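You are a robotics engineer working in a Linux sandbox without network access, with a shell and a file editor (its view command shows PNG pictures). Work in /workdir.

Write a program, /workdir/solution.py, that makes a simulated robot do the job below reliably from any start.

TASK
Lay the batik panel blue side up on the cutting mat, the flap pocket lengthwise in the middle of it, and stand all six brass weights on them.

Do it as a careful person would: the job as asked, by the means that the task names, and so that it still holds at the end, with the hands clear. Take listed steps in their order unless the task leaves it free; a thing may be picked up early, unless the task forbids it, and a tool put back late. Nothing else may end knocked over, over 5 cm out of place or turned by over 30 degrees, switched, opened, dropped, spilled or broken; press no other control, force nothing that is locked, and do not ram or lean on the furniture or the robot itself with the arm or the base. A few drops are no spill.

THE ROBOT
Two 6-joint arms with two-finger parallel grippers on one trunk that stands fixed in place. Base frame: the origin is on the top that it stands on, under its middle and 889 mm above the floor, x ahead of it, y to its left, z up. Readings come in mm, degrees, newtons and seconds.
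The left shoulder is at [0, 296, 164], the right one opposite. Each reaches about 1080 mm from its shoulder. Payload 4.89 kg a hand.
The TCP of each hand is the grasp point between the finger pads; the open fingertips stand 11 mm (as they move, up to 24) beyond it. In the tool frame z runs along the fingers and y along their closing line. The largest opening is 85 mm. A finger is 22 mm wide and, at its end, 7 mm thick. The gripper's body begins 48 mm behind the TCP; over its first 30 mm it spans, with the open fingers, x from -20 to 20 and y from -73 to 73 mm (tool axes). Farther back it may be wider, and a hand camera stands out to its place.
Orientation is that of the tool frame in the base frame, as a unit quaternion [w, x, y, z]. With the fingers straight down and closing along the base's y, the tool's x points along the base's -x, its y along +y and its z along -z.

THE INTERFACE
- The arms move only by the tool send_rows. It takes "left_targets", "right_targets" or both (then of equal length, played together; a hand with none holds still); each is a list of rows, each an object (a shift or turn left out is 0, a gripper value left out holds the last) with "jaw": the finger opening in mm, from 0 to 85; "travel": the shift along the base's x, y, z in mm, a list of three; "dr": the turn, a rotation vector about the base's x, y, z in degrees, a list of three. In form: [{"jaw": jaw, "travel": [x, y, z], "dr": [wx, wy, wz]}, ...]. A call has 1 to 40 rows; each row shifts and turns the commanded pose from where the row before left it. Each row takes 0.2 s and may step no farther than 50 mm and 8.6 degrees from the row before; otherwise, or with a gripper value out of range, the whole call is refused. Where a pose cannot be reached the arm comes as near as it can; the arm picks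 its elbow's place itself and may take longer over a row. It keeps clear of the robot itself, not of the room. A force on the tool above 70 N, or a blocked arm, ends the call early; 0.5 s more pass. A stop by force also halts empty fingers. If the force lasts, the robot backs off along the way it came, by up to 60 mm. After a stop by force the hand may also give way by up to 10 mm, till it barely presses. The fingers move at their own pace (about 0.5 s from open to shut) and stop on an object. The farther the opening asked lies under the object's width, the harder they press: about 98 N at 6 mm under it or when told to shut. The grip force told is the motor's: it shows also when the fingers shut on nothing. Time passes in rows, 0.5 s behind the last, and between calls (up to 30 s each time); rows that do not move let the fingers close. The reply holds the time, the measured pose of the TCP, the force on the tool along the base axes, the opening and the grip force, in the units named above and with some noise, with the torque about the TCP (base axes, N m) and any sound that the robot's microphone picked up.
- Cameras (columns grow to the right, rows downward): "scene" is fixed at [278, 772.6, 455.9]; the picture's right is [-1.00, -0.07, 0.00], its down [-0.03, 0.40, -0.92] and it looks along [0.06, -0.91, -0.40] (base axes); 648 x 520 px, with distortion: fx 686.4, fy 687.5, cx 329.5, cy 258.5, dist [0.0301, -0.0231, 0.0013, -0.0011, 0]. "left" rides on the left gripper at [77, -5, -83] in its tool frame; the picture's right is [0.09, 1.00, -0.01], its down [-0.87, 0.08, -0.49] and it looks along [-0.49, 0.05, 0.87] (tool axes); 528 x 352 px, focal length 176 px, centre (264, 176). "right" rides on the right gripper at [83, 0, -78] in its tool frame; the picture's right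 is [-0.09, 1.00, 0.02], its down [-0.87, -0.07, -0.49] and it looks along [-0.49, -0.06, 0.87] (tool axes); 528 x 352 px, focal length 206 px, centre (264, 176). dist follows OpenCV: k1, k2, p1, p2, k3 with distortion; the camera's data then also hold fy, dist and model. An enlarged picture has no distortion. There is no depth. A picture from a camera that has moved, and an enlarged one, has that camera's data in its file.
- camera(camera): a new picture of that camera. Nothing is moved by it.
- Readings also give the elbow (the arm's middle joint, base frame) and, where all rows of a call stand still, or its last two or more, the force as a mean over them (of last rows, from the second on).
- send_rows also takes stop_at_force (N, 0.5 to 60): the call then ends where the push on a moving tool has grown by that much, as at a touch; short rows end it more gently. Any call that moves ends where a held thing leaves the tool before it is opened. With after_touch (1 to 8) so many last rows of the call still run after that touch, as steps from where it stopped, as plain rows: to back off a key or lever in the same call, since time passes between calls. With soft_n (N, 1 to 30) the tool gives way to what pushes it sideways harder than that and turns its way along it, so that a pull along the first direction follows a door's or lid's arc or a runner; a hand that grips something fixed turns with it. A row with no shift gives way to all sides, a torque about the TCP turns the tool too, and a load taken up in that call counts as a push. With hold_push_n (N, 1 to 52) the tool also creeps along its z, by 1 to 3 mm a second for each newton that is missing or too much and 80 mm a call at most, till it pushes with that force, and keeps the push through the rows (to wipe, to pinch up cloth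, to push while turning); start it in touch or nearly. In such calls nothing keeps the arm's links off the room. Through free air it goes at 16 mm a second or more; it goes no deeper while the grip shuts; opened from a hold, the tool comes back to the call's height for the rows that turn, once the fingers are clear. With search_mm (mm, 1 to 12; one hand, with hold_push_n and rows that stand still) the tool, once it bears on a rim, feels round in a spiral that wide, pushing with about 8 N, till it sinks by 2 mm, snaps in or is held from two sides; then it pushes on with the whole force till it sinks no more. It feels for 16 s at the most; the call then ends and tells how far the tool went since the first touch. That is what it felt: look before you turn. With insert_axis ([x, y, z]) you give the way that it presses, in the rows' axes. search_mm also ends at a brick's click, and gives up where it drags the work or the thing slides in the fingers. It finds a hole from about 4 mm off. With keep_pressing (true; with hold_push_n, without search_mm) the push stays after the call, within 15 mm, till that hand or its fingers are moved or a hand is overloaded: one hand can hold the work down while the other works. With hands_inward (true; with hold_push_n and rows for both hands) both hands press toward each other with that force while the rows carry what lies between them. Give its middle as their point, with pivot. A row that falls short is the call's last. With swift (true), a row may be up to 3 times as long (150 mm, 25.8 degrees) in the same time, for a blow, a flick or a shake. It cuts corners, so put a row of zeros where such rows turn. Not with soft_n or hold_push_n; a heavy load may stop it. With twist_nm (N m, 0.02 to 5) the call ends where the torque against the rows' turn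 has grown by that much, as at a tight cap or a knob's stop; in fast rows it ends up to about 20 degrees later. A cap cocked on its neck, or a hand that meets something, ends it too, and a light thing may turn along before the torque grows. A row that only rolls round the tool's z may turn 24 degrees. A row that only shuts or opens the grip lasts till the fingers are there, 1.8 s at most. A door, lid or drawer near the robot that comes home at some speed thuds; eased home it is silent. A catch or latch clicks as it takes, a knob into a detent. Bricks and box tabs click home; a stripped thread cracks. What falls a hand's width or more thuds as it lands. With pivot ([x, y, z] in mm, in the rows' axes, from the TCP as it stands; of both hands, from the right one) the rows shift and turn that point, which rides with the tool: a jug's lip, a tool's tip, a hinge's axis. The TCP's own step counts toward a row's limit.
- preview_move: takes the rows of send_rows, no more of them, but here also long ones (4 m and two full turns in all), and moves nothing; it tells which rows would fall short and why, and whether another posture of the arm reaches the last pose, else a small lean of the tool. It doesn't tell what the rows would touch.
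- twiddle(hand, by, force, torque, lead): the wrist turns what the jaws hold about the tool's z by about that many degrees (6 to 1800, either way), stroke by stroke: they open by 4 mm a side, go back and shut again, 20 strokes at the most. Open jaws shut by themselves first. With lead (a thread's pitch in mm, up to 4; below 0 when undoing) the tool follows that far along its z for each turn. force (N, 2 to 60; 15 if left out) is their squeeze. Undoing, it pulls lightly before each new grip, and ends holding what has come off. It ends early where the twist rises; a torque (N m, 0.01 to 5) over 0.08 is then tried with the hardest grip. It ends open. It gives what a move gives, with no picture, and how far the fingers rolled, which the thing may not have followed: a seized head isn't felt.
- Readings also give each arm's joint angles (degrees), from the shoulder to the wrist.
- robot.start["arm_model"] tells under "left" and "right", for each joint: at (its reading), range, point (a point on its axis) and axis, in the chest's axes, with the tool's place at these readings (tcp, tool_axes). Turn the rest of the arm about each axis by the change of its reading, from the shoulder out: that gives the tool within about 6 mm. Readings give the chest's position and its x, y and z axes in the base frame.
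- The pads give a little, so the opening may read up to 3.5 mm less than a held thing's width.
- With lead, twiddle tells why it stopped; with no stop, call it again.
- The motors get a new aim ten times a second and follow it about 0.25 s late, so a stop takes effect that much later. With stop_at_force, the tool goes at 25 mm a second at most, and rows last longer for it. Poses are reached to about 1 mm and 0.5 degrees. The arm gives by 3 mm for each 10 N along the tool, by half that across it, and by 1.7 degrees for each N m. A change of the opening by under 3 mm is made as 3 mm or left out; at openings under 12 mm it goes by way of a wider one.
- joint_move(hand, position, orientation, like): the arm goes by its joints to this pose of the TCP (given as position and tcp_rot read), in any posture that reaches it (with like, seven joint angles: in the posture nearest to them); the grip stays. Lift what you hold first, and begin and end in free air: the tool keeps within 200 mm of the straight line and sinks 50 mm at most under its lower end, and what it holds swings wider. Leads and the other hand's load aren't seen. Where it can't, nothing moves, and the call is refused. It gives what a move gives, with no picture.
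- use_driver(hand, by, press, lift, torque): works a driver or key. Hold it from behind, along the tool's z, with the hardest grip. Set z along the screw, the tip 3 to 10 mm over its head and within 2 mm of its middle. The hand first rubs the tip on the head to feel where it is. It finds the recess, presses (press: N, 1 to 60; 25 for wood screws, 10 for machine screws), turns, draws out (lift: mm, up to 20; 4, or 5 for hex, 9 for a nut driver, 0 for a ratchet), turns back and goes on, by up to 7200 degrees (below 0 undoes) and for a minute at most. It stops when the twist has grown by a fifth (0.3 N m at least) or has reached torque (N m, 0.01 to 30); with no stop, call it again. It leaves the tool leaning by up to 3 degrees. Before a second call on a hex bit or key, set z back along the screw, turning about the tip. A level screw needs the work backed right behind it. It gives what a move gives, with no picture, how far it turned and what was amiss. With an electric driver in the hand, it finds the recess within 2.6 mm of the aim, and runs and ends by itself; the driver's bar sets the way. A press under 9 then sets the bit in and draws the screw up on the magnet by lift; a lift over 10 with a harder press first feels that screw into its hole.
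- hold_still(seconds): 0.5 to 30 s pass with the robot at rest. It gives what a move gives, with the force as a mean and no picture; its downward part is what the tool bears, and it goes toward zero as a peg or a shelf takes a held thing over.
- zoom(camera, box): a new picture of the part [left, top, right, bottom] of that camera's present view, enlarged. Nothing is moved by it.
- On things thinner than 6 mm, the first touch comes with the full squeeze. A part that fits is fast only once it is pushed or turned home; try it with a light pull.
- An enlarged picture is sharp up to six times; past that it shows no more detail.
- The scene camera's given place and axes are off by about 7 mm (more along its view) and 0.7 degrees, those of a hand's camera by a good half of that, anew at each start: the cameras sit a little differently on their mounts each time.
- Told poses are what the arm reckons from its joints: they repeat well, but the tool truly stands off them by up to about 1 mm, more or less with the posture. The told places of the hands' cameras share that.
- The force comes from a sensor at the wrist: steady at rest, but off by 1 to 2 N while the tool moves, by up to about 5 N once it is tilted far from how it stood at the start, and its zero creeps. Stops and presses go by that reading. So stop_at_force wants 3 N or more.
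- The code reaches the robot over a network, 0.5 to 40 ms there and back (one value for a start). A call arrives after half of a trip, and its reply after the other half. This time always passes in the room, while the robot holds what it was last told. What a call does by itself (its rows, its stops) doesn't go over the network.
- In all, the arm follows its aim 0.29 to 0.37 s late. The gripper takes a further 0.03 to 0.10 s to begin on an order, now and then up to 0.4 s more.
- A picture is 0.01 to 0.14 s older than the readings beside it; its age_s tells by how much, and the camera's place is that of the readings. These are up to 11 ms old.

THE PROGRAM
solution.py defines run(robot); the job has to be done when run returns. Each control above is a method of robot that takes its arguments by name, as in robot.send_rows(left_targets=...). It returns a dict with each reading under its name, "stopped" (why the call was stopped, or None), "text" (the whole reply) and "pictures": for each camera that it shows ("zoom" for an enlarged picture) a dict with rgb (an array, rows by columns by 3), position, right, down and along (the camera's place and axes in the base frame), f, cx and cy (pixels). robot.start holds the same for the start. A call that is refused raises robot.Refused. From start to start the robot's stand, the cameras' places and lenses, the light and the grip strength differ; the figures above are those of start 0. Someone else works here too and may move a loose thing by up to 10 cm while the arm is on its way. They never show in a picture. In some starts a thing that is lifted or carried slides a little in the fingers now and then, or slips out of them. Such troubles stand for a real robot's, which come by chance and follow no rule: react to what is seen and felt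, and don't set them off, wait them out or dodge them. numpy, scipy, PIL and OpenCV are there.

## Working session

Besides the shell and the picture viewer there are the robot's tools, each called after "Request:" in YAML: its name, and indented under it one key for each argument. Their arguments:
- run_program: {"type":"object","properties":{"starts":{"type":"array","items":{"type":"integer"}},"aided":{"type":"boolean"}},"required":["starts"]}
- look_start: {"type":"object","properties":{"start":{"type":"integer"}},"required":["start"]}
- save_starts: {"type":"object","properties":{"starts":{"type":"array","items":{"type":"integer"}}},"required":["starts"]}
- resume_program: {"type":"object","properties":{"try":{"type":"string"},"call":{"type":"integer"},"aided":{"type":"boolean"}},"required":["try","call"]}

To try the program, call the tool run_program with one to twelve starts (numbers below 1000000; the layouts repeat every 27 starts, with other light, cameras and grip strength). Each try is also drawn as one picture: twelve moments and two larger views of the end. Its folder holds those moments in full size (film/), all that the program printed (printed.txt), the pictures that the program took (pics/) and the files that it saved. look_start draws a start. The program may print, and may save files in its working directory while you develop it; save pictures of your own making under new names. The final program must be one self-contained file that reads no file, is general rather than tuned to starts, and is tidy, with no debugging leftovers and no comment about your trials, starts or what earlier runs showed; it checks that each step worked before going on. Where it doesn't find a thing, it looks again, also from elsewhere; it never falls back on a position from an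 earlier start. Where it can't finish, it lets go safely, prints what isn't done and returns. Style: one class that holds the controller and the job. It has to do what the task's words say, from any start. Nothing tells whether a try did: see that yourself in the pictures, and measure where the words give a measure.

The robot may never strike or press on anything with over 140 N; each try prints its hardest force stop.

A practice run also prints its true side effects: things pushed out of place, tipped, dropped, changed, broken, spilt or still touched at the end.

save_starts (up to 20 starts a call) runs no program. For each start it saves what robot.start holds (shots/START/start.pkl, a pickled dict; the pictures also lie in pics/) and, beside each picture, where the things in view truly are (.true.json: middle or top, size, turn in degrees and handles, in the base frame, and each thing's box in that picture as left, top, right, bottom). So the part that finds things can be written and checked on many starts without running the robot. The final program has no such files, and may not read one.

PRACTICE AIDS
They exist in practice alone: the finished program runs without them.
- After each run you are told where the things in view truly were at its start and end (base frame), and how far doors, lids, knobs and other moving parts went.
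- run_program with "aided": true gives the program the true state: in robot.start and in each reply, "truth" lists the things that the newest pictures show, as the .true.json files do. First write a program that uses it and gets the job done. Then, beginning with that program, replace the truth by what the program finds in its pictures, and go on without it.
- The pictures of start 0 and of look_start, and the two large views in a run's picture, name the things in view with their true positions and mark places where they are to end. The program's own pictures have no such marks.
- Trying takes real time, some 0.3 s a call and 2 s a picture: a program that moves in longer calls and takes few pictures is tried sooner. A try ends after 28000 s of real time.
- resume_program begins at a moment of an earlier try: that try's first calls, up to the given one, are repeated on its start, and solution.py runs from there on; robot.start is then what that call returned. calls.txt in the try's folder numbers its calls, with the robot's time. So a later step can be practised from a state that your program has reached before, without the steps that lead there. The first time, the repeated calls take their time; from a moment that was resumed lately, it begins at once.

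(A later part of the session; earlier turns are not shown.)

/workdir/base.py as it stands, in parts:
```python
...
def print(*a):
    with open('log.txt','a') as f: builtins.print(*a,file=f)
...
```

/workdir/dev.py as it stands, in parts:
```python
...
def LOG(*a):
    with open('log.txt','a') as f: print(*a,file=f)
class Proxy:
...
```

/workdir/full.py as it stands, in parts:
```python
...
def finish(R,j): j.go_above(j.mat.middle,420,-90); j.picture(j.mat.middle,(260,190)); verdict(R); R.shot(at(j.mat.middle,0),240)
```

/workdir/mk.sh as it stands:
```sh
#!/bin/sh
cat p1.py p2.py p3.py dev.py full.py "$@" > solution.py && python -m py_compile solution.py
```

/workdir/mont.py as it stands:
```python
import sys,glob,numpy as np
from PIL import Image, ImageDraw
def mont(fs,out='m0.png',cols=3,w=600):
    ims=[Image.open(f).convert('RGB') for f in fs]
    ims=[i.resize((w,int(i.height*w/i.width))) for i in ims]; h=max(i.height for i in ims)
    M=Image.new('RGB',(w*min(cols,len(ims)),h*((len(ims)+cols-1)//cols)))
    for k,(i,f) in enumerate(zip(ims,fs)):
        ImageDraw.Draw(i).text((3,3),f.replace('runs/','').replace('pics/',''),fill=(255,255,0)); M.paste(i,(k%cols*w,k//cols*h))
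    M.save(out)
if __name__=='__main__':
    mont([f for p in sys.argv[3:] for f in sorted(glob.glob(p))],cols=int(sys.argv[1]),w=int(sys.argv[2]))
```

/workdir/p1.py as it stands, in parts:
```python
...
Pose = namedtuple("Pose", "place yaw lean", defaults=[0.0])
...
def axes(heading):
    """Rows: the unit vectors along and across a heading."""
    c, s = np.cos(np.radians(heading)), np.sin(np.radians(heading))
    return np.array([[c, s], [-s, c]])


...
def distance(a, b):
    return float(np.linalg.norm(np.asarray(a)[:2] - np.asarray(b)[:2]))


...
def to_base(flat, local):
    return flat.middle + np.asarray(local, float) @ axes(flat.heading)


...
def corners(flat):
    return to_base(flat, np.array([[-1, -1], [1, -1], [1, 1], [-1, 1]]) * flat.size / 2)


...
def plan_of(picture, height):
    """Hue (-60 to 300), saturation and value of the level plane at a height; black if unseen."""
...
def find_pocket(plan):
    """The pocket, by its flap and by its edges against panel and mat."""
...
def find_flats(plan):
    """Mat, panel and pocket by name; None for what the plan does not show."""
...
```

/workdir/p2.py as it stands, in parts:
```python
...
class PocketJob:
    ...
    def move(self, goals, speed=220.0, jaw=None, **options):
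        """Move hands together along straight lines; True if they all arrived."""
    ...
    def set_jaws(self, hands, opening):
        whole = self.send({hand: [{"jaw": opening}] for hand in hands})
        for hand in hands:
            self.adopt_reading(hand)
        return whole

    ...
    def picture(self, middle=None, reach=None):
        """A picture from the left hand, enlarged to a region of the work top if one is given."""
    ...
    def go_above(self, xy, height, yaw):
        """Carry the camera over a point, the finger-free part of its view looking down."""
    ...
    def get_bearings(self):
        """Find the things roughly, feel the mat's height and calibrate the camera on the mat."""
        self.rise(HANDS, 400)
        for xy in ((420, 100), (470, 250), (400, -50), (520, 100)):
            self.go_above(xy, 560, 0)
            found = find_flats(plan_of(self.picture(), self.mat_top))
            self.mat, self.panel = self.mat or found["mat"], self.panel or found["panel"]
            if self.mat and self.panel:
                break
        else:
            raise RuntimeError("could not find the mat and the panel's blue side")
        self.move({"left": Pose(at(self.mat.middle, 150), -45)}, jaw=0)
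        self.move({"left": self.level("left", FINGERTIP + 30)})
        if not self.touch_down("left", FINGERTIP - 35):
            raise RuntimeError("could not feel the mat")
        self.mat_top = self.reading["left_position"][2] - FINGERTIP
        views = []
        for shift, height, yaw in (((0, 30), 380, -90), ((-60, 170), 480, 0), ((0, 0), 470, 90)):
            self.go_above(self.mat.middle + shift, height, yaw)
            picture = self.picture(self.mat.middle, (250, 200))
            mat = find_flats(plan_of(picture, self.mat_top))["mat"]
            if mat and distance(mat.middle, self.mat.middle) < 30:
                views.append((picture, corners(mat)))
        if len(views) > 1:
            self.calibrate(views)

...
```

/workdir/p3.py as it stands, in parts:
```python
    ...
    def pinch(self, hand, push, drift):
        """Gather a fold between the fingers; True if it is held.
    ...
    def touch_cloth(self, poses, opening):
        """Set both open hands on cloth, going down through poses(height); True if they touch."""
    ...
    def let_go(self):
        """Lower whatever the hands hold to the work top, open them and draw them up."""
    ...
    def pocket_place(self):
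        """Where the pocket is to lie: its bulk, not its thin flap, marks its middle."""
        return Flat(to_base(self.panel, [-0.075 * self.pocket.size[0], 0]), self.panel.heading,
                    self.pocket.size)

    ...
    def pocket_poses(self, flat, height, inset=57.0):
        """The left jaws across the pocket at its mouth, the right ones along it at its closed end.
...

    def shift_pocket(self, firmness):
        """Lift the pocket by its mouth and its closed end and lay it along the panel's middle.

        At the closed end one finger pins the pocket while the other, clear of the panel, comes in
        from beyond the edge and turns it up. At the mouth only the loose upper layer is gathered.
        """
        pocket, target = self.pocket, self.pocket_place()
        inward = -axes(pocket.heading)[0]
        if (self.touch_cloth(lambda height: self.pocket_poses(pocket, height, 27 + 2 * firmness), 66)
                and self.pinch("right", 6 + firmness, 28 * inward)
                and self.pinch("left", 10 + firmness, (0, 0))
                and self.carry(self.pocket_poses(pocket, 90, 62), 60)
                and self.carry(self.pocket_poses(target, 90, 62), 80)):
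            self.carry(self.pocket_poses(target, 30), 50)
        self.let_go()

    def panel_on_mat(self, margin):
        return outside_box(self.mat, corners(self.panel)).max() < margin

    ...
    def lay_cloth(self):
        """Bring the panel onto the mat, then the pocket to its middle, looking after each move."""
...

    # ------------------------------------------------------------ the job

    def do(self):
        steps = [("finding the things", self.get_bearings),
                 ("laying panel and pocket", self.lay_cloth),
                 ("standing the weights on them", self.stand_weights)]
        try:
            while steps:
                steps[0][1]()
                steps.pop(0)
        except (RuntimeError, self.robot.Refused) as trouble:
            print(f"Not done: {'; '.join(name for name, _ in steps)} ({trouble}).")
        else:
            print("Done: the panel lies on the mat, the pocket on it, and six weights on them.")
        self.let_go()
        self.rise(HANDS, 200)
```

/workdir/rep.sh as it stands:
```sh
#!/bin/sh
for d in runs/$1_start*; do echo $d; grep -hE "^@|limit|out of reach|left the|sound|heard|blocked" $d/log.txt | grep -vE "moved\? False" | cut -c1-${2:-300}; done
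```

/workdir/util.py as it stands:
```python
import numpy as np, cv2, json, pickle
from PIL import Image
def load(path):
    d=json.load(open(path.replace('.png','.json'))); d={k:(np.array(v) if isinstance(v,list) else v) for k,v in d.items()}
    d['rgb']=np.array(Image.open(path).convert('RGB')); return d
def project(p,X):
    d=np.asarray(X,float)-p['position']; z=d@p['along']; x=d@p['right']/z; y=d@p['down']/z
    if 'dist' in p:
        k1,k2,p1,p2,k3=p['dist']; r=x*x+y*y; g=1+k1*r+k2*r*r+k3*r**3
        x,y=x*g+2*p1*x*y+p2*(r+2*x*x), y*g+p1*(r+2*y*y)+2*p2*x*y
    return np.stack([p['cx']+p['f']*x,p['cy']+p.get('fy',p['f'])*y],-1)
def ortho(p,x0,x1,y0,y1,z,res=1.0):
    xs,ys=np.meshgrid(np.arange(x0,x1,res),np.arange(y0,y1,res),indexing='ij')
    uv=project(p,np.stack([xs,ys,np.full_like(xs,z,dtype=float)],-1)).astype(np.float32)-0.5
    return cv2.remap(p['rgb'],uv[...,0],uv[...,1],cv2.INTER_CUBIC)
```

View /workdir/runs/027_start31/film.png

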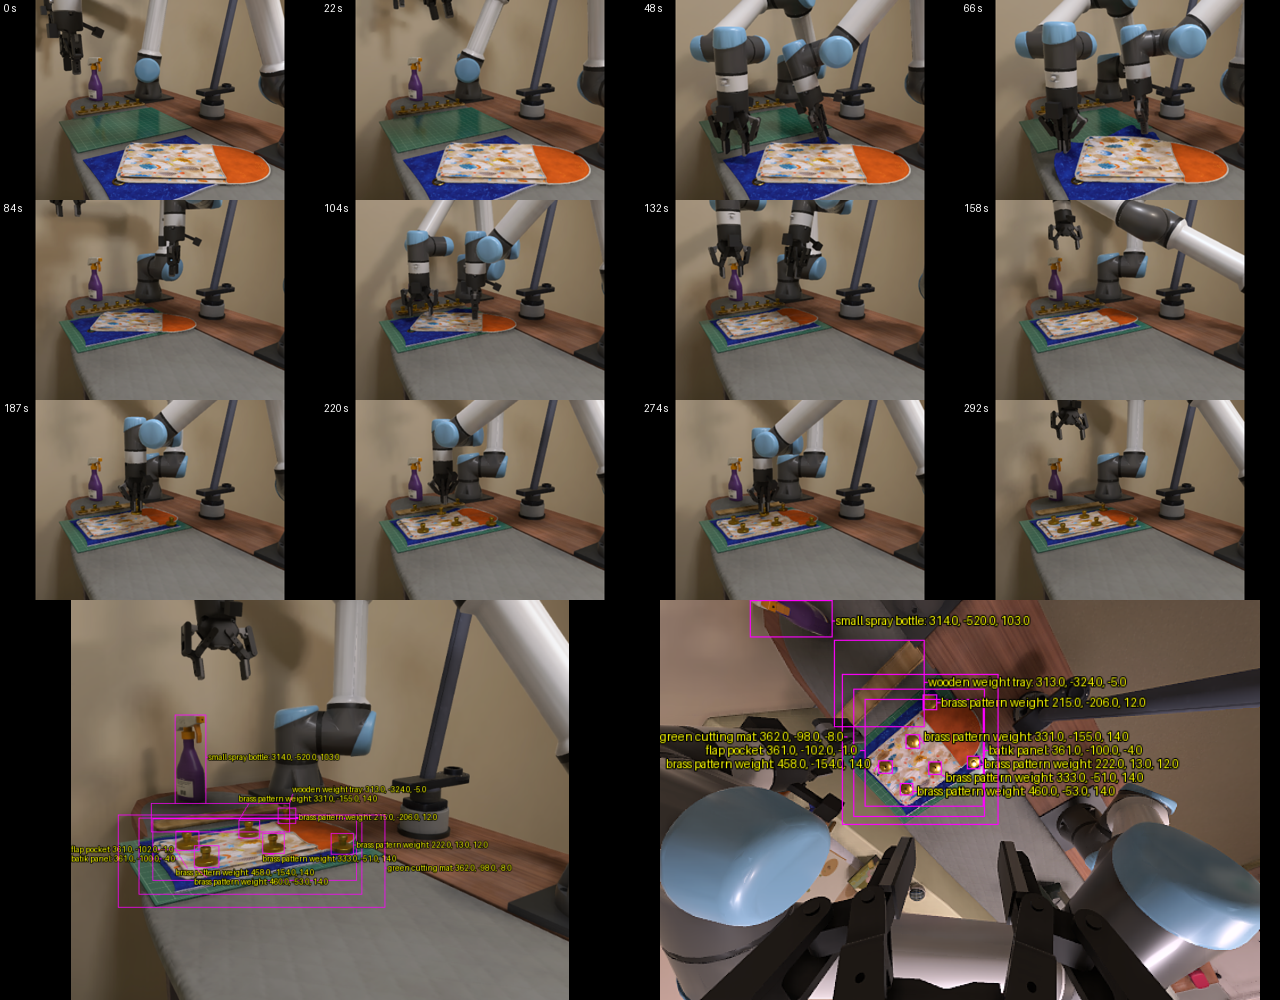

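```bash
cd /workdir && python - <<'EOF'
s=open('p3.py').read()
s=s.replace("[-0.075 * self.pocket.size[0], 0]","[-0.09 * self.pocket.size[0], 0]")
old=s[s.index('    def shift_pocket('):s.index('    def panel_on_mat(')]
new='''    def shift_pocket(self, firmness):
        """Lift the pocket by its mouth and its closed end and lay it along the panel's middle.

        At the closed end one finger pins the pocket while the other, clear of the panel, comes in
        from beyond the edge and turns it up. At the mouth only the loose upper layer is gathered.
        """
        pocket, target = self.pocket, self.pocket_place()
        beyond = target._replace(middle=to_base(target, [8, 0]))
        inset = 27 + 2 * firmness
        if (self.touch_cloth(lambda height: self.pocket_poses(pocket, height, inset), 66)
                and self.pinch("right", 6 + firmness, -28 * axes(pocket.heading)[0])
                and self.pinch("left", 10 + firmness, (0, 0))
                and self.carry(self.pocket_poses(pocket, 90, 62), 60)
                and self.carry(self.pocket_poses(beyond, 90, 62), 80)):
            self.carry(self.pocket_poses(beyond, 30), 50)
        self.let_go()

'''
s=s.replace(old,new)
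s=s.replace('''    # ------------------------------------------------------------ the job

''','''    # ------------------------------------------------------------ the job

    def check_pocket(self):
        """Make sure that the pocket has stayed in its place while the weights were set on it."""
        self.go_above(self.mat.middle, 380, -90)
        pocket = find_pocket(plan_of(self.picture(self.mat.middle, (280, 180)), self.mat_top))
        if pocket and distance(pocket.middle, self.pocket.middle) > 20:
            raise RuntimeError("it has shifted under the weights")

''').replace('''                 ("standing the weights on them", self.stand_weights)]''','''                 ("standing the weights on them", self.stand_weights),
                 ("leaving the pocket centred", self.check_pocket)]''')
open('p3.py','w').write(s)
s=open('p2.py').read()
s=s.replace('''            if mat and distance(mat.middle, self.mat.middle) < 30:
                views.append((picture, corners(mat)))
        if len(views) > 1:
''','''            if mat:
                self.mat = mat
                views.append((picture, mat))
        views = [(picture, corners(mat)) for picture, mat in views
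                 if np.abs(corners(mat) - corners(self.mat)).max() < 30]
        if len(views) > 1:
''')
open('p2.py','w').write(s)
EOF
cat > x1.py <<'EOF'
FAULTS={429:(1,'right',0.4),406:(1,'left',0.45),430:(1,'right',0.75),377:(1,'left',0.8),362:(3,'right',0.3),425:(3,'left',0.4),398:(2,'right',0.8),453:(3,'left',0.9)}
class Faulty(Dev):
    calls=0
    def carry(s,goals,speed,**o):
        k,h,f=s.fault; s.calls+=1
        if s.calls-1==k:
            part=lambda f:{x:Pose(s.aim[x].place+f*(g.place-s.aim[x].place),s.aim[x].yaw+f*(g.yaw-s.aim[x].yaw),s.aim[x].lean+f*(g.lean-s.aim[x].lean)) for x,g in goals.items()}
            s.move(part(f),speed); s.set_jaws([h],22); s.move(part(0.15),speed); LOG('@ FAULT',s.fault); return False
        return super().carry(goals,speed,**o)
def run(robot):
    R=Proxy(robot); j=Faulty(R); x=[t for t in robot.start['truth'] if 'mat' in t['name']][0]['centre'][0]
    j.fault=FAULTS[int(x)]; j.count=-4
    j.get_bearings()
    try: j.lay_cloth()
    except RuntimeError as e: print(e)
    finish(R,j)
EOF
./mk.sh x1.py
```

```text
(no output)
```

Request:
run_program:
  starts: [0,1,2,3,4,5,6,11]
  aided: true

```text
start 0: the program ran to its end; ended at 204 s after 120 calls; force stops 0; side effects: none; picture: runs/028_start0/film.png
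truly, at the start (base frame, mm): batik panel middle [478.0, 231.0, -8.0], its own corners [[323.0, 376.0, -8.0], [297.0, 106.0, -8.0], [640.0, 90.0, -8.0], [661.0, 352.0, -8.0]], 100% lying open; flap pocket middle [429.0, 240.0, -4.0], its own corners [[332.0, 412.0, -8.0], [234.0, 271.0, -8.0], [487.0, 79.0, -6.0], [600.0, 242.0, -4.0]], 100% lying open; brass pattern weight middle [244.0, -324.0, 9.0], turned -25.0 degrees; brass pattern weight middle [297.0, -326.0, 9.0], turned -91.0 degrees; brass pattern weight middle [350.0, -327.0, 9.0], turned -91.0 degrees; brass pattern weight middle [403.0, -328.0, 9.0], turned -91.0 degrees; brass pattern weight middle [456.0, -330.0, 9.0], turned -91.0 degrees; brass pattern weight middle [509.0, -331.0, 9.0], turned -91.0 degrees; green cutting mat middle [429.0, -107.0, -7.0], turned -91.0 degrees; small spray bottle middle [339.0, -518.0, 103.0], turned -131.0 degrees; wooden weight tray middle [376.0, -328.0, -4.0], turned -91.0 degrees
truly, at the end (base frame, mm): batik panel middle [434.0, -109.0, -3.0], its own corners [[273.0, 31.0, -4.0], [272.0, -228.0, -3.0], [600.0, -242.0, -2.0], [612.0, 19.0, -4.0]], 100% lying open; flap pocket middle [436.0, -108.0, 1.0], its own corners [[262.0, -16.0, -1.0], [256.0, -185.0, 13.0], [571.0, -213.0, 4.0], [579.0, -15.0, -1.0]], 100% lying open; brass pattern weight middle [244.0, -324.0, 9.0], turned -25.0 degrees; brass pattern weight middle [297.0, -326.0, 9.0], turned -91.0 degrees; brass pattern weight middle [350.0, -327.0, 9.0], turned -91.0 degrees; brass pattern weight middle [403.0, -328.0, 9.0], turned -91.0 degrees; brass pattern weight middle [456.0, -330.0, 9.0], turned -91.0 degrees; brass pattern weight middle [509.0, -331.0, 9.0], turned -91.0 degrees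; green cutting mat middle [429.0, -107.0, -7.0], turned -91.0 degrees; wooden weight tray middle [376.0, -328.0, -4.0], turned -91.0 degrees; small spray bottle middle [339.0, -518.0, 103.0], turned -131.0 degrees

start 1: the program ran to its end; ended at 201 s after 120 calls; force stops 0; side effects: none; picture: runs/028_start1/film.png
truly, at the start (base frame, mm): batik panel middle [435.0, 308.0, -4.0], its own corners [[271.0, 443.0, -4.0], [262.0, 172.0, -4.0], [606.0, 176.0, -4.0], [611.0, 439.0, -4.0]], 100% lying open; flap pocket middle [386.0, 314.0, 0.0], its own corners [[278.0, 479.0, -4.0], [189.0, 333.0, -4.0], [453.0, 156.0, -2.0], [556.0, 326.0, 0.0]], 100% lying open; brass pattern weight middle [235.0, -261.0, 13.0], turned -159.0 degrees; brass pattern weight middle [288.0, -259.0, 13.0], turned -88.0 degrees; brass pattern weight middle [341.0, -257.0, 13.0], turned -88.0 degrees; brass pattern weight middle [394.0, -255.0, 13.0], turned -88.0 degrees; brass pattern weight middle [447.0, -254.0, 13.0], turned -88.0 degrees; brass pattern weight middle [500.0, -252.0, 13.0], turned -88.0 degrees; green cutting mat middle [406.0, -33.0, -3.0], turned -90.0 degrees; small spray bottle middle [384.0, -449.0, 107.0], turned 175.0 degrees; wooden weight tray middle [367.0, -256.0, 0.0], turned -88.0 degrees
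truly, at the end (base frame, mm): batik panel middle [413.0, -38.0, 1.0], its own corners [[246.0, 94.0, 0.0], [254.0, -168.0, 5.0], [586.0, -163.0, 2.0], [585.0, 98.0, 0.0]], 100% lying open; flap pocket middle [416.0, -37.0, 5.0], its own corners [[239.0, 51.0, 3.0], [238.0, -119.0, 16.0], [553.0, -137.0, 7.0], [556.0, 61.0, 3.0]], 100% lying open; brass pattern weight middle [235.0, -261.0, 13.0], turned -159.0 degrees; brass pattern weight middle [288.0, -259.0, 13.0], turned -88.0 degrees; brass pattern weight middle [341.0, -257.0, 13.0], turned -88.0 degrees; brass pattern weight middle [394.0, -255.0, 13.0], turned -88.0 degrees; brass pattern weight middle [447.0, -254.0, 13.0], turned -88.0 degrees; brass pattern weight middle [500.0, -252.0, 13.0], turned -88.0 degrees; green cutting mat middle [406.0, -33.0, -3.0], turned -90.0 degrees; wooden weight tray middle [367.0, -256.0, 0.0], turned -88.0 degrees; small spray bottle middle [384.0, -449.0, 107.0], turned 175.0 degrees

start 2: the program ran to its end; ended at 174 s after 110 calls; force stops 0; side effects: none; picture: runs/028_start2/film.png
truly, at the start (base frame, mm): batik panel middle [474.0, 293.0, -2.0], its own corners [[316.0, 435.0, -2.0], [295.0, 165.0, -2.0], [638.0, 154.0, -2.0], [655.0, 417.0, -2.0]], 100% lying open; flap pocket middle [425.0, 301.0, 2.0], its own corners [[324.0, 471.0, -2.0], [229.0, 329.0, -2.0], [485.0, 141.0, 0.0], [596.0, 306.0, 2.0]], 100% lying open; brass pattern weight middle [249.0, -267.0, 15.0], turned 86.0 degrees; brass pattern weight middle [302.0, -267.0, 15.0], turned -90.0 degrees; brass pattern weight middle [355.0, -268.0, 15.0], turned -90.0 degrees; brass pattern weight middle [408.0, -268.0, 15.0], turned -90.0 degrees; brass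 pattern weight middle [461.0, -268.0, 15.0], turned -90.0 degrees; brass pattern weight middle [514.0, -269.0, 15.0], turned -90.0 degrees; green cutting mat middle [430.0, -41.0, -1.0], turned -93.0 degrees; small spray bottle middle [308.0, -451.0, 109.0], turned -74.0 degrees; wooden weight tray middle [381.0, -268.0, 2.0], turned -90.0 degrees
truly, at the end (base frame, mm): batik panel middle [428.0, -38.0, 3.0], its own corners [[270.0, 105.0, 2.0], [263.0, -158.0, 2.0], [588.0, -172.0, 4.0], [608.0, 87.0, 2.0]], 100% lying open; flap pocket middle [431.0, -35.0, 7.0], its own corners [[260.0, 64.0, 5.0], [248.0, -106.0, 14.0], [562.0, -144.0, 8.0], [577.0, 53.0, 5.0]], 100% lying open; brass pattern weight middle [249.0, -267.0, 15.0], turned 86.0 degrees; brass pattern weight middle [302.0, -267.0, 15.0], turned -90.0 degrees; brass pattern weight middle [355.0, -268.0, 15.0], turned -90.0 degrees; brass pattern weight middle [408.0, -268.0, 15.0], turned -90.0 degrees; brass pattern weight middle [461.0, -268.0, 15.0], turned -90.0 degrees; brass pattern weight middle [514.0, -269.0, 15.0], turned -90.0 degrees; green cutting mat middle [430.0, -41.0, -1.0], turned -93.0 degrees; wooden weight tray middle [381.0, -268.0, 2.0], turned -90.0 degrees; small spray bottle middle [308.0, -451.0, 109.0], turned -74.0 degrees

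start 3: the program ran to its end; ended at 167 s after 108 calls; force stops 0; side effects: none; picture: runs/028_start3/film.png
truly, at the start (base frame, mm): batik panel middle [430.0, 236.0, -1.0], its own corners [[274.0, 380.0, -1.0], [251.0, 109.0, -1.0], [594.0, 96.0, -1.0], [613.0, 358.0, -1.0]], 100% lying open; flap pocket middle [381.0, 244.0, 2.0], its own corners [[282.0, 416.0, -1.0], [186.0, 274.0, -1.0], [440.0, 84.0, 1.0], [552.0, 248.0, 2.0]], 100% lying open; brass pattern weight middle [200.0, -322.0, 16.0], turned 119.0 degrees; brass pattern weight middle [253.0, -322.0, 16.0], turned -91.0 degrees; brass pattern weight middle [306.0, -323.0, 16.0], turned -91.0 degrees; brass pattern weight middle [359.0, -324.0, 16.0], turned -91.0 degrees; brass pattern weight middle [412.0, -325.0, 16.0], turned -91.0 degrees; brass pattern weight middle [465.0, -326.0, 16.0], turned -91.0 degrees; green cutting mat middle [377.0, -104.0, -1.0], turned -91.0 degrees; small spray bottle middle [248.0, -496.0, 110.0], turned -117.0 degrees; wooden weight tray middle [333.0, -324.0, 2.0], turned -91.0 degrees
truly, at the end (base frame, mm): batik panel middle [380.0, -105.0, 3.0], its own corners [[214.0, 29.0, 3.0], [221.0, -236.0, 3.0], [547.0, -230.0, 4.0], [553.0, 29.0, 3.0]], 100% lying open; flap pocket middle [379.0, -105.0, 7.0], its own corners [[203.0, -16.0, 5.0], [200.0, -186.0, 12.0], [515.0, -207.0, 9.0], [520.0, -9.0, 5.0]], 100% lying open; brass pattern weight middle [200.0, -322.0, 16.0], turned 119.0 degrees; brass pattern weight middle [253.0, -322.0, 16.0], turned -91.0 degrees; brass pattern weight middle [306.0, -323.0, 16.0], turned -91.0 degrees; brass pattern weight middle [359.0, -324.0, 16.0], turned -91.0 degrees; brass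 pattern weight middle [412.0, -325.0, 16.0], turned -91.0 degrees; brass pattern weight middle [465.0, -326.0, 16.0], turned -91.0 degrees; green cutting mat middle [377.0, -104.0, -1.0], turned -91.0 degrees; wooden weight tray middle [333.0, -324.0, 2.0], turned -91.0 degrees; small spray bottle middle [248.0, -496.0, 110.0], turned -117.0 degrees

start 4: the program ran to its end; ended at 349 s after 209 calls; force stops 0; side effects: none; picture: runs/028_start4/film.png
truly, at the start (base frame, mm): batik panel middle [412.0, 235.0, -8.0], its own corners [[256.0, 380.0, -9.0], [232.0, 109.0, -8.0], [575.0, 95.0, -8.0], [595.0, 357.0, -8.0]], 100% lying open; flap pocket middle [363.0, 244.0, -5.0], its own corners [[265.0, 416.0, -8.0], [168.0, 274.0, -8.0], [422.0, 83.0, -6.0], [534.0, 247.0, -5.0]], 100% lying open; brass pattern weight middle [180.0, -321.0, 9.0], turned 163.0 degrees; brass pattern weight middle [233.0, -322.0, 9.0], turned -91.0 degrees; brass pattern weight middle [286.0, -323.0, 9.0], turned -91.0 degrees; brass pattern weight middle [339.0, -325.0, 9.0], turned -91.0 degrees; brass pattern weight middle [392.0, -326.0, 9.0], turned -91.0 degrees; brass pattern weight middle [445.0, -327.0, 9.0], turned -91.0 degrees; green cutting mat middle [362.0, -98.0, -8.0], turned -93.0 degrees; small spray bottle middle [314.0, -520.0, 103.0], turned -71.0 degrees; wooden weight tray middle [313.0, -324.0, -5.0], turned -91.0 degrees
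truly, at the end (base frame, mm): batik panel middle [372.0, -99.0, -4.0], its own corners [[214.0, 41.0, -4.0], [203.0, -214.0, -4.0], [536.0, -237.0, -4.0], [552.0, 24.0, -4.0]], 100% lying open; flap pocket middle [335.0, -72.0, 0.0], its own corners [[201.0, 72.0, -4.0], [141.0, -88.0, -5.0], [428.0, -216.0, -2.0], [501.0, -31.0, -2.0]], 100% lying open; brass pattern weight middle [180.0, -321.0, 9.0], turned 163.0 degrees; brass pattern weight middle [233.0, -322.0, 9.0], turned -91.0 degrees; brass pattern weight middle [286.0, -323.0, 9.0], turned -91.0 degrees; brass pattern weight middle [339.0, -325.0, 9.0], turned -91.0 degrees; brass pattern weight middle [392.0, -326.0, 9.0], turned -91.0 degrees; brass pattern weight middle [445.0, -327.0, 9.0], turned -91.0 degrees; green cutting mat middle [370.0, -102.0, -8.0], turned -93.0 degrees; wooden weight tray middle [313.0, -324.0, -5.0], turned -91.0 degrees; small spray bottle middle [314.0, -520.0, 103.0], turned -71.0 degrees
dev limit

start 5: the program ran to its end; ended at 157 s after 100 calls; force stops 0; side effects: none; picture: runs/028_start5/film.png
truly, at the start (base frame, mm): batik panel middle [490.0, 238.0, -3.0], its own corners [[339.0, 388.0, -3.0], [306.0, 118.0, -3.0], [649.0, 92.0, -3.0], [677.0, 354.0, -3.0]], 100% lying open; flap pocket middle [442.0, 248.0, 1.0], its own corners [[349.0, 423.0, -3.0], [247.0, 285.0, -3.0], [495.0, 86.0, -1.0], [613.0, 246.0, 1.0]], 100% lying open; brass pattern weight middle [241.0, -311.0, 14.0], turned -31.0 degrees; brass pattern weight middle [294.0, -313.0, 14.0], turned -93.0 degrees; brass pattern weight middle [347.0, -316.0, 14.0], turned -93.0 degrees; brass pattern weight middle [400.0, -319.0, 14.0], turned -93.0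 degrees; brass pattern weight middle [453.0, -322.0, 14.0], turned -93.0 degrees; brass pattern weight middle [506.0, -324.0, 14.0], turned -93.0 degrees; green cutting mat middle [425.0, -100.0, -2.0], turned -93.0 degrees; wooden weight tray middle [373.0, -318.0, 1.0], turned -93.0 degrees
truly, at the end (base frame, mm): batik panel middle [416.0, -98.0, 2.0], its own corners [[256.0, 42.0, 1.0], [246.0, -221.0, 1.0], [583.0, -233.0, 2.0], [594.0, 29.0, 1.0]], 100% lying open; flap pocket middle [421.0, -101.0, 5.0], its own corners [[281.0, 39.0, 4.0], [224.0, -122.0, 3.0], [519.0, -241.0, 3.0], [585.0, -54.0, 3.0]], 100% lying open; brass pattern weight middle [241.0, -311.0, 14.0], turned -31.0 degrees; brass pattern weight middle [294.0, -313.0, 14.0], turned -93.0 degrees; brass pattern weight middle [347.0, -316.0, 14.0], turned -93.0 degrees; brass pattern weight middle [400.0, -319.0, 14.0], turned -93.0 degrees; brass pattern weight middle [453.0, -322.0, 14.0], turned -93.0 degrees; brass pattern weight middle [506.0, -324.0, 14.0], turned -93.0 degrees; green cutting mat middle [425.0, -100.0, -2.0], turned -93.0 degrees; wooden weight tray middle [373.0, -318.0, 1.0], turned -93.0 degrees
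truly, parts that move: iron heat dial turns from 0 (shut) to 270 (open) degrees: 270 at the start, 270 to 270 on the way, 270 at the end
could not make out the panel and pocket

start 6: the program ran to its end; ended at 198 s after 117 calls; force stops 0; side effects: none; picture: runs/028_start6/film.png
truly, at the start (base frame, mm): batik panel middle [431.0, 341.0, 0.0], its own corners [[269.0, 479.0, 0.0], [257.0, 207.0, 0.0], [600.0, 207.0, 0.0], [609.0, 470.0, 0.0]], 100% lying open; flap pocket middle [382.0, 347.0, 3.0], its own corners [[276.0, 515.0, 0.0], [185.0, 369.0, 0.0], [447.0, 189.0, 2.0], [553.0, 358.0, 3.0]], 100% lying open; brass pattern weight middle [224.0, -225.0, 17.0], turned 92.0 degrees; brass pattern weight middle [277.0, -224.0, 17.0], turned -89.0 degrees; brass pattern weight middle [330.0, -223.0, 17.0], turned -89.0 degrees; brass pattern weight middle [383.0, -221.0, 17.0], turned -89.0 degrees; brass pattern weight middle [435.0, -220.0, 17.0], turned -89.0 degrees; brass pattern weight middle [488.0, -219.0, 17.0], turned -89.0 degrees; green cutting mat middle [398.0, 11.0, 1.0], turned -88.0 degrees; small spray bottle middle [414.0, -425.0, 111.0], turned 162.0 degrees; wooden weight tray middle [356.0, -222.0, 4.0], turned -89.0 degrees
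truly, at the end (base frame, mm): batik panel middle [404.0, 3.0, 4.0], its own corners [[230.0, 125.0, 4.0], [251.0, -141.0, 4.0], [584.0, -114.0, 5.0], [568.0, 148.0, 4.0]], 100% lying open; flap pocket middle [404.0, 2.0, 9.0], its own corners [[220.0, 72.0, 6.0], [235.0, -98.0, 14.0], [551.0, -85.0, 10.0], [534.0, 112.0, 7.0]], 100% lying open; brass pattern weight middle [224.0, -225.0, 17.0], turned 92.0 degrees; brass pattern weight middle [277.0, -224.0, 17.0], turned -89.0 degrees; brass pattern weight middle [330.0, -223.0, 17.0], turned -89.0 degrees; brass pattern weight middle [383.0, -221.0, 17.0], turned -89.0 degrees; brass pattern weight middle [435.0, -220.0, 17.0], turned -89.0 degrees; brass pattern weight middle [488.0, -219.0, 17.0], turned -89.0 degrees; green cutting mat middle [398.0, 11.0, 1.0], turned -88.0 degrees; small spray bottle middle [414.0, -425.0, 111.0], turned 162.0 degrees; wooden weight tray middle [356.0, -222.0, 4.0], turned -89.0 degrees

start 11: the program ran to its end; ended at 365 s after 217 calls; force stops 0; side effects: none; picture: runs/028_start11/film.png
truly, at the start (base frame, mm): batik panel middle [451.0, 240.0, -5.0], its own corners [[273.0, 357.0, -5.0], [294.0, 86.0, -5.0], [635.0, 128.0, -5.0], [611.0, 390.0, -5.0]], 100% lying open; flap pocket middle [401.0, 240.0, -1.0], its own corners [[276.0, 394.0, -5.0], [204.0, 238.0, -5.0], [486.0, 92.0, -3.0], [570.0, 272.0, -1.0]], 100% lying open; brass pattern weight middle [314.0, -347.0, 12.0], turned 91.0 degrees; brass pattern weight middle [367.0, -340.0, 12.0], turned -82.0 degrees; brass pattern weight middle [419.0, -332.0, 12.0], turned -82.0 degrees; brass pattern weight middle [471.0, -324.0, 12.0], turned -82.0 degrees; brass pattern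 weight middle [524.0, -317.0, 12.0], turned -82.0 degrees; brass pattern weight middle [576.0, -309.0, 12.0], turned -82.0 degrees; green cutting mat middle [453.0, -105.0, -4.0], turned -82.0 degrees; wooden weight tray middle [445.0, -328.0, -1.0], turned -82.0 degrees; small spray bottle middle [212.0, -531.0, 106.0], turned -34.0 degrees
truly, at the end (base frame, mm): batik panel middle [448.0, -105.0, 0.0], its own corners [[267.0, 6.0, -1.0], [305.0, -257.0, -1.0], [635.0, -208.0, 1.0], [601.0, 51.0, -1.0]], 100% lying open; flap pocket middle [477.0, -101.0, 4.0], its own corners [[296.0, -23.0, 3.0], [304.0, -194.0, 6.0], [620.0, -195.0, 3.0], [612.0, 3.0, 1.0]], 100% lying open; brass pattern weight middle [314.0, -347.0, 12.0], turned 91.0 degrees; brass pattern weight middle [367.0, -340.0, 12.0], turned -82.0 degrees; brass pattern weight middle [419.0, -332.0, 12.0], turned -82.0 degrees; brass pattern weight middle [471.0, -324.0, 12.0], turned -82.0 degrees; brass pattern weight middle [524.0, -317.0, 12.0], turned -82.0 degrees; brass pattern weight middle [576.0, -309.0, 12.0], turned -82.0 degrees; green cutting mat middle [453.0, -105.0, -4.0], turned -82.0 degrees; wooden weight tray middle [445.0, -328.0, -1.0], turned -82.0 degrees; small spray bottle middle [212.0, -531.0, 106.0], turned -34.0 degrees
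truly, parts that move: iron heat dial turns from 0 (shut) to 270 (open) degrees: 270 at the start, 270 to 270 on the way, 270 at the end
dev limit
```

```bash
cd /workdir && ./rep.sh 028 112 | grep -vE "@ see 2[0-9] |@ pinch 3[0-9] "
```

```text
runs/028_start0
@ pull_panel 0
@ FAULT (1, 'right', 0.4)
@ see 55 panel [ 16.  171.5] 3.5 [325.7 263.5] pocket [-81.6  26.9] -31.6 [391.7 218.6]
@ pull_panel 0
@ pinch 66 right True 3.3 34.7 (18.0, 1.0) (13.0, 1.0)
@ pinch 68 left True 3.0 98.2 (28.0, 0.98) (13.0, 1.0)
@ see 86 panel [ 3.4 -0.8] -1.0 [337.6 265.7] pocket [-77.9  27.6] -31.7 [393.1 219.7]
@ shift_pocket 0
@ pinch 97 right True 4.1 65.4 (20.0, 1.0) (47.0, 1.0)
@ pinch 99 left True 4.1 61.5 (26.0, 1.0) (47.0, 0.89)
@ see 115 panel [ 7.6 -0.6] -0.1 [335.8 266.3] pocket [-37.3   2.4] -0.5 [397.4 219.4]
@ VERDICT overhang -20.0 pocket [2.  1.1] -0.2 open 1.0 1.0 tops 19.0 20.0 W [(-181, -222, 0, 0), (-128, -222, 0
runs/028_start1
@ pull_panel 0
@ FAULT (1, 'left', 0.45)
@ see 55 panel [ 21. 164.] -4.9 [333.3 262.6] pocket [-76.9  27.3] -31.9 [389.6 216.6]
@ pull_panel 0
@ pinch 66 right True 2.9 26.1 (17.0, 1.0) (13.0, 1.0)
@ pinch 68 left True 3.2 56.7 (25.0, 0.98) (13.0, 1.0)
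@ see 86 panel [ 7.5 -5.1] 0.2 [330.9 264.3] pocket [-79.   28.6] -32.5 [390.7 217.7]
@ shift_pocket 0
@ pinch 97 right True 3.8 56.7 (19.0, 1.0) (47.0, 1.0)
@ pinch 99 left True 4.5 40.1 (25.0, 0.99) (46.0, 0.89)
@ see 115 panel [ 9.5 -5.2] 1.0 [331.8 265.3] pocket [-38.4   3.5] -1.8 [395.4 217.3]
@ VERDICT overhang -20.0 pocket [3. 1.] -1.5 open 1.0 1.0 tops 18.0 20.0 W [(-180, -220, 0, 0), (-127, -219, 0, 
runs/028_start11
@ pull_panel 0
@ see 56 panel [ 3.6 -1.6] -0.4 [336.  265.1] pocket [-79.   27.8] -32.3 [391.9 217. ]
@ shift_pocket 0
@ pinch 67 right True 4.0 37.8 (17.0, 1.0) (47.0, 1.0)
@ pinch 69 left True 4.3 38.1 (18.0, 1.0) (47.0, 0.87)
@ FAULT (3, 'left', 0.9)
@ see 86 panel [-7.6 -0.8] 0.3 [337.3 266.3] pocket [-10.3   3.8] -3.6 [396.3 216.3]
@ shift_pocket 0
@ pinch 97 right True 2.9 37.9 (17.0, 1.0) (33.0, 1.0)
@ pinch 99 left True 7.6 19.1 (55.0, 0.89) (44.0, 0.9)
@ see 115 panel [-34.   -3.8] 5.2 [335.3 264.8] pocket [-8.7  2.3] -5.1 [394.1 216.1]
@ slide_panel 0
@ see 136 panel [-0.  -0.5] -0.0 [336.  265.1] pocket [-8.1  2.4] -5.2 [395.8 216.2]
@ shift_pocket 0
@ pinch 147 right True 6.0 31.1 (27.0, 1.0) (47.0, 1.0)
@ pinch 149 left True 7.6 21.8 (56.0, 0.87) (67.0, 0.86)
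@ see 165 panel [-23.2  -3.4] 5.6 [335.3 264.2] pocket [-11.3   3.5] -5.7 [394.5 216. ]
@ shift_pocket 0
@ pinch 176 right True 6.5 19.9 (27.0, 1.0) (46.0, 1.0)
@ pinch 178 left True 7.6 23.1 (58.0, 0.87) (70.0, 0.85)
@ see 194 panel [-43.   -8.3] 12.0 [334.5 264.2] pocket [-12.1   3.6] -5.9 [392.8 215.8]
@ slide_panel 0
@ VERDICT overhang -19.0 pocket [29.3 -0.1] -5.8 open 1.0 1.0 tops 17.0 19.0 W [(-166, -220, 0, 0), (-113, -221,
runs/028_start2
@ pull_panel 0
@ FAULT (1, 'right', 0.75)
@ see 55 panel [14.5 70.7] 2.2 [325.6 263.6] pocket [-82.1  27. ] -31.6 [390.9 217.4]
@ slide_panel 0
@ see 76 panel [-0.6  3.4] -1.1 [327.9 261.8] pocket [-81.   23.2] -31.0 [391.  217.9]
@ shift_pocket 0
@ pinch 87 right True 4.3 15.1 (16.0, 1.0) (47.0, 1.0)
@ pinch 89 left True 4.3 20.2 (18.0, 0.99) (48.0, 0.87)
@ see 105 panel [1.  2.2] 0.3 [329.9 265.4] pocket [-36.4   5.6] -1.9 [394.6 217.7]
@ VERDICT overhang -18.0 pocket [2.9 3.1] -1.7 open 1.0 1.0 tops 15.0 19.0 W [(-167, -237, 0, 0), (-114, -234, 0
runs/028_start3
@ pull_panel 0
@ FAULT (1, 'left', 0.8)
@ see 53 panel [14.  53.2] -2.0 [336.3 265.7] pocket [-78.3  26.3] -31.4 [391.  216.8]
@ slide_panel 0
@ see 74 panel [ 0.4 -0.6] -0.6 [336.  269.5] pocket [-78.6  26.5] -31.3 [391.1 217.5]
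@ shift_pocket 0
@ pinch 85 right True 4.0 39.5 (15.0, 1.0) (46.0, 1.0)
@ pinch 87 left True 4.3 44.7 (17.0, 1.0) (46.0, 0.89)
@ see 103 panel [ 4.3 -1.2] 1.4 [331.  267.1] pocket [-40.2   2.2] -1.7 [394.4 216.9]
@ VERDICT overhang -19.0 pocket [-1.  0.] -1.8 open 1.0 1.0 tops 15.0 20.0 W [(-181, -215, 1, 0), (-128, -215, 1
runs/028_start4
@ pull_panel 0
@ see 56 panel [ 9. -9.] -0.4 [331.7 266. ] pocket [-81.4  28. ] -32.3 [393.4 219.6]
@ shift_pocket 0
@ pinch 67 right True 4.0 52.9 (14.0, 1.0) (47.0, 1.0)
@ pinch 69 left True 6.0 50.6 (18.0, 0.98) (47.0, 0.9)
@ FAULT (3, 'right', 0.3)
@ see 86 panel [ 28.4 -19.3] 7.2 [332.1 265.6] pocket [-76.2  35. ] -27.8 [393.6 219.1]
@ slide_panel 0
@ see 107 panel [0.1 0.1] 0.8 [331.4 265.5] pocket [-75.7  35.4] -28.0 [391.2 219. ]
@ shift_pocket 0
@ pinch 118 right True 4.0 55.6 (15.0, 1.0) (47.0, 1.0)
@ pinch 120 left True 6.4 59.7 (35.0, 0.93) (47.0, 0.89)
@ see 136 panel [ 45.4 -15.8] 19.3 [329.4 265.8] pocket [-70.6  39.2] -18.2 [393.6 218.8]
@ slide_panel 0
@ see 157 panel [0.9 0. ] 1.2 [332.1 264.9] pocket [-68.8  42.1] -19.4 [389.9 219.4]
@ shift_pocket 0
@ pinch 168 right True 4.0 74.1 (15.0, 1.0) (47.0, 1.0)
@ pinch 170 left True 6.8 65.5 (35.0, 0.93) (50.0, 0.85)
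@ see 186 panel [ 48.  -13.3] 20.0 [331.9 265.9] pocket [-71.9  38.4] -18.5 [393.2 218.8]
@ slide_panel 0
@ VERDICT overhang -20.0 pocket [-38.5  24.8] -18.1 open 1.0 1.0 tops 15.0 18.0 W [(-178, -233, 1, 0), (-125, -2
runs/028_start5
@ pull_panel 0
@ see 56 panel [ 1.5 -3. ] 0.3 [337.7 265.3] pocket [-77.6  28.3] -32.4 [392.7 217.6]
@ shift_pocket 0
@ pinch 67 right True 4.1 55.5 (15.0, 1.0) (46.0, 1.0)
@ pinch 69 left True 4.1 56.0 (18.0, 1.0) (46.0, 0.88)
@ FAULT (3, 'left', 0.4)
@ VERDICT overhang -17.0 pocket [ 5.1 -2.8] -17.4 open 1.0 1.0 tops 15.0 18.0 W [(-166, -219, 0, 0), (-113, -219
runs/028_start6
@ pull_panel 0
@ see 56 panel [ 3.6 -3.6] 1.0 [334.7 264.3] pocket [-78.   28.5] -32.0 [392.7 218.5]
@ shift_pocket 0
@ pinch 67 right True 3.9 80.5 (17.0, 1.0) (47.0, 1.0)
@ pinch 69 left True 3.9 89.8 (18.0, 0.99) (47.0, 0.88)
@ FAULT (2, 'right', 0.8)
@ see 85 panel [ 3.3 -6. ] 2.4 [335.1 263.9] pocket [-76.3  33.8] -35.3 [391.6 217.8]
@ shift_pocket 0
@ pinch 94 right True 3.9 67.7 (17.0, 1.0) (47.0, 1.0)
@ pinch 96 left True 3.9 90.2 (19.0, 1.0) (47.0, 0.89)
@ see 112 panel [ 8.3 -8.5] 2.7 [335.4 265.3] pocket [-39.3   0.6] 0.5 [395.6 218. ]
@ VERDICT overhang -8.0 pocket [-0.1 -1. ] 0.5 open 1.0 1.0 tops 14.0 19.0 W [(-196, -213, 0, 0), (-143, -216, 0
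```

```bash
cd /workdir && cat > t2.py <<'EOF'
import glob,re,sys,ast
exec(open('p1.py').read())
from util import load
np.set_printoptions(precision=1,suppress=True)
d=sys.argv[1]
S=ast.literal_eval(re.search(r'STATE \d+ (.*)',open(d+'/log.txt').read()).group(1)); top=S['mat_top']
zs=sorted(glob.glob(d+'/pics/*zoom.png'))
for f in zs[-9:-1]:
    F=find_flats(plan_of(load(f),top)); print(f[-12:],*[(k,v and (v.middle,round(v.heading,1),v.size)) for k,v in F.items() if k!='mat'])
EOF
python t2.py runs/028_start5 | sed 's/array//g;s/np.float64//g'; python mont.py 3 520 $(ls runs/028_start5/pics/*zoom.png | tail -8 | head -3)
```

```text
104_zoom.png ('panel', None) ('pocket', (([385.8, -93.3]), (-20.3), ([395.1, 218. ])))
107_zoom.png ('panel', None) ('pocket', (([386.2, -93.6]), (-20.2), ([395. , 217.8])))
108_zoom.png ('panel', None) ('pocket', (([386.6, -93.7]), (-20.2), ([394.5, 218.4])))
111_zoom.png ('panel', None) ('pocket', (([382.8, -94.4]), (-20.3), ([393.1, 217.7])))
112_zoom.png ('panel', None) ('pocket', (([382.9, -94.6]), (-20.3), ([393.1, 218.2])))
116_zoom.png ('panel', None) ('pocket', (([379.6, -88.7]), (-20.3), ([393.8, 217.8])))
117_zoom.png ('panel', None) ('pocket', (([380. , -88.8]), (-20.4), ([393.5, 218.2])))
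120_zoom.png ('panel', None) ('pocket', (([382.9, -81.1]), (-20.4), ([395.2, 218.1])))
```

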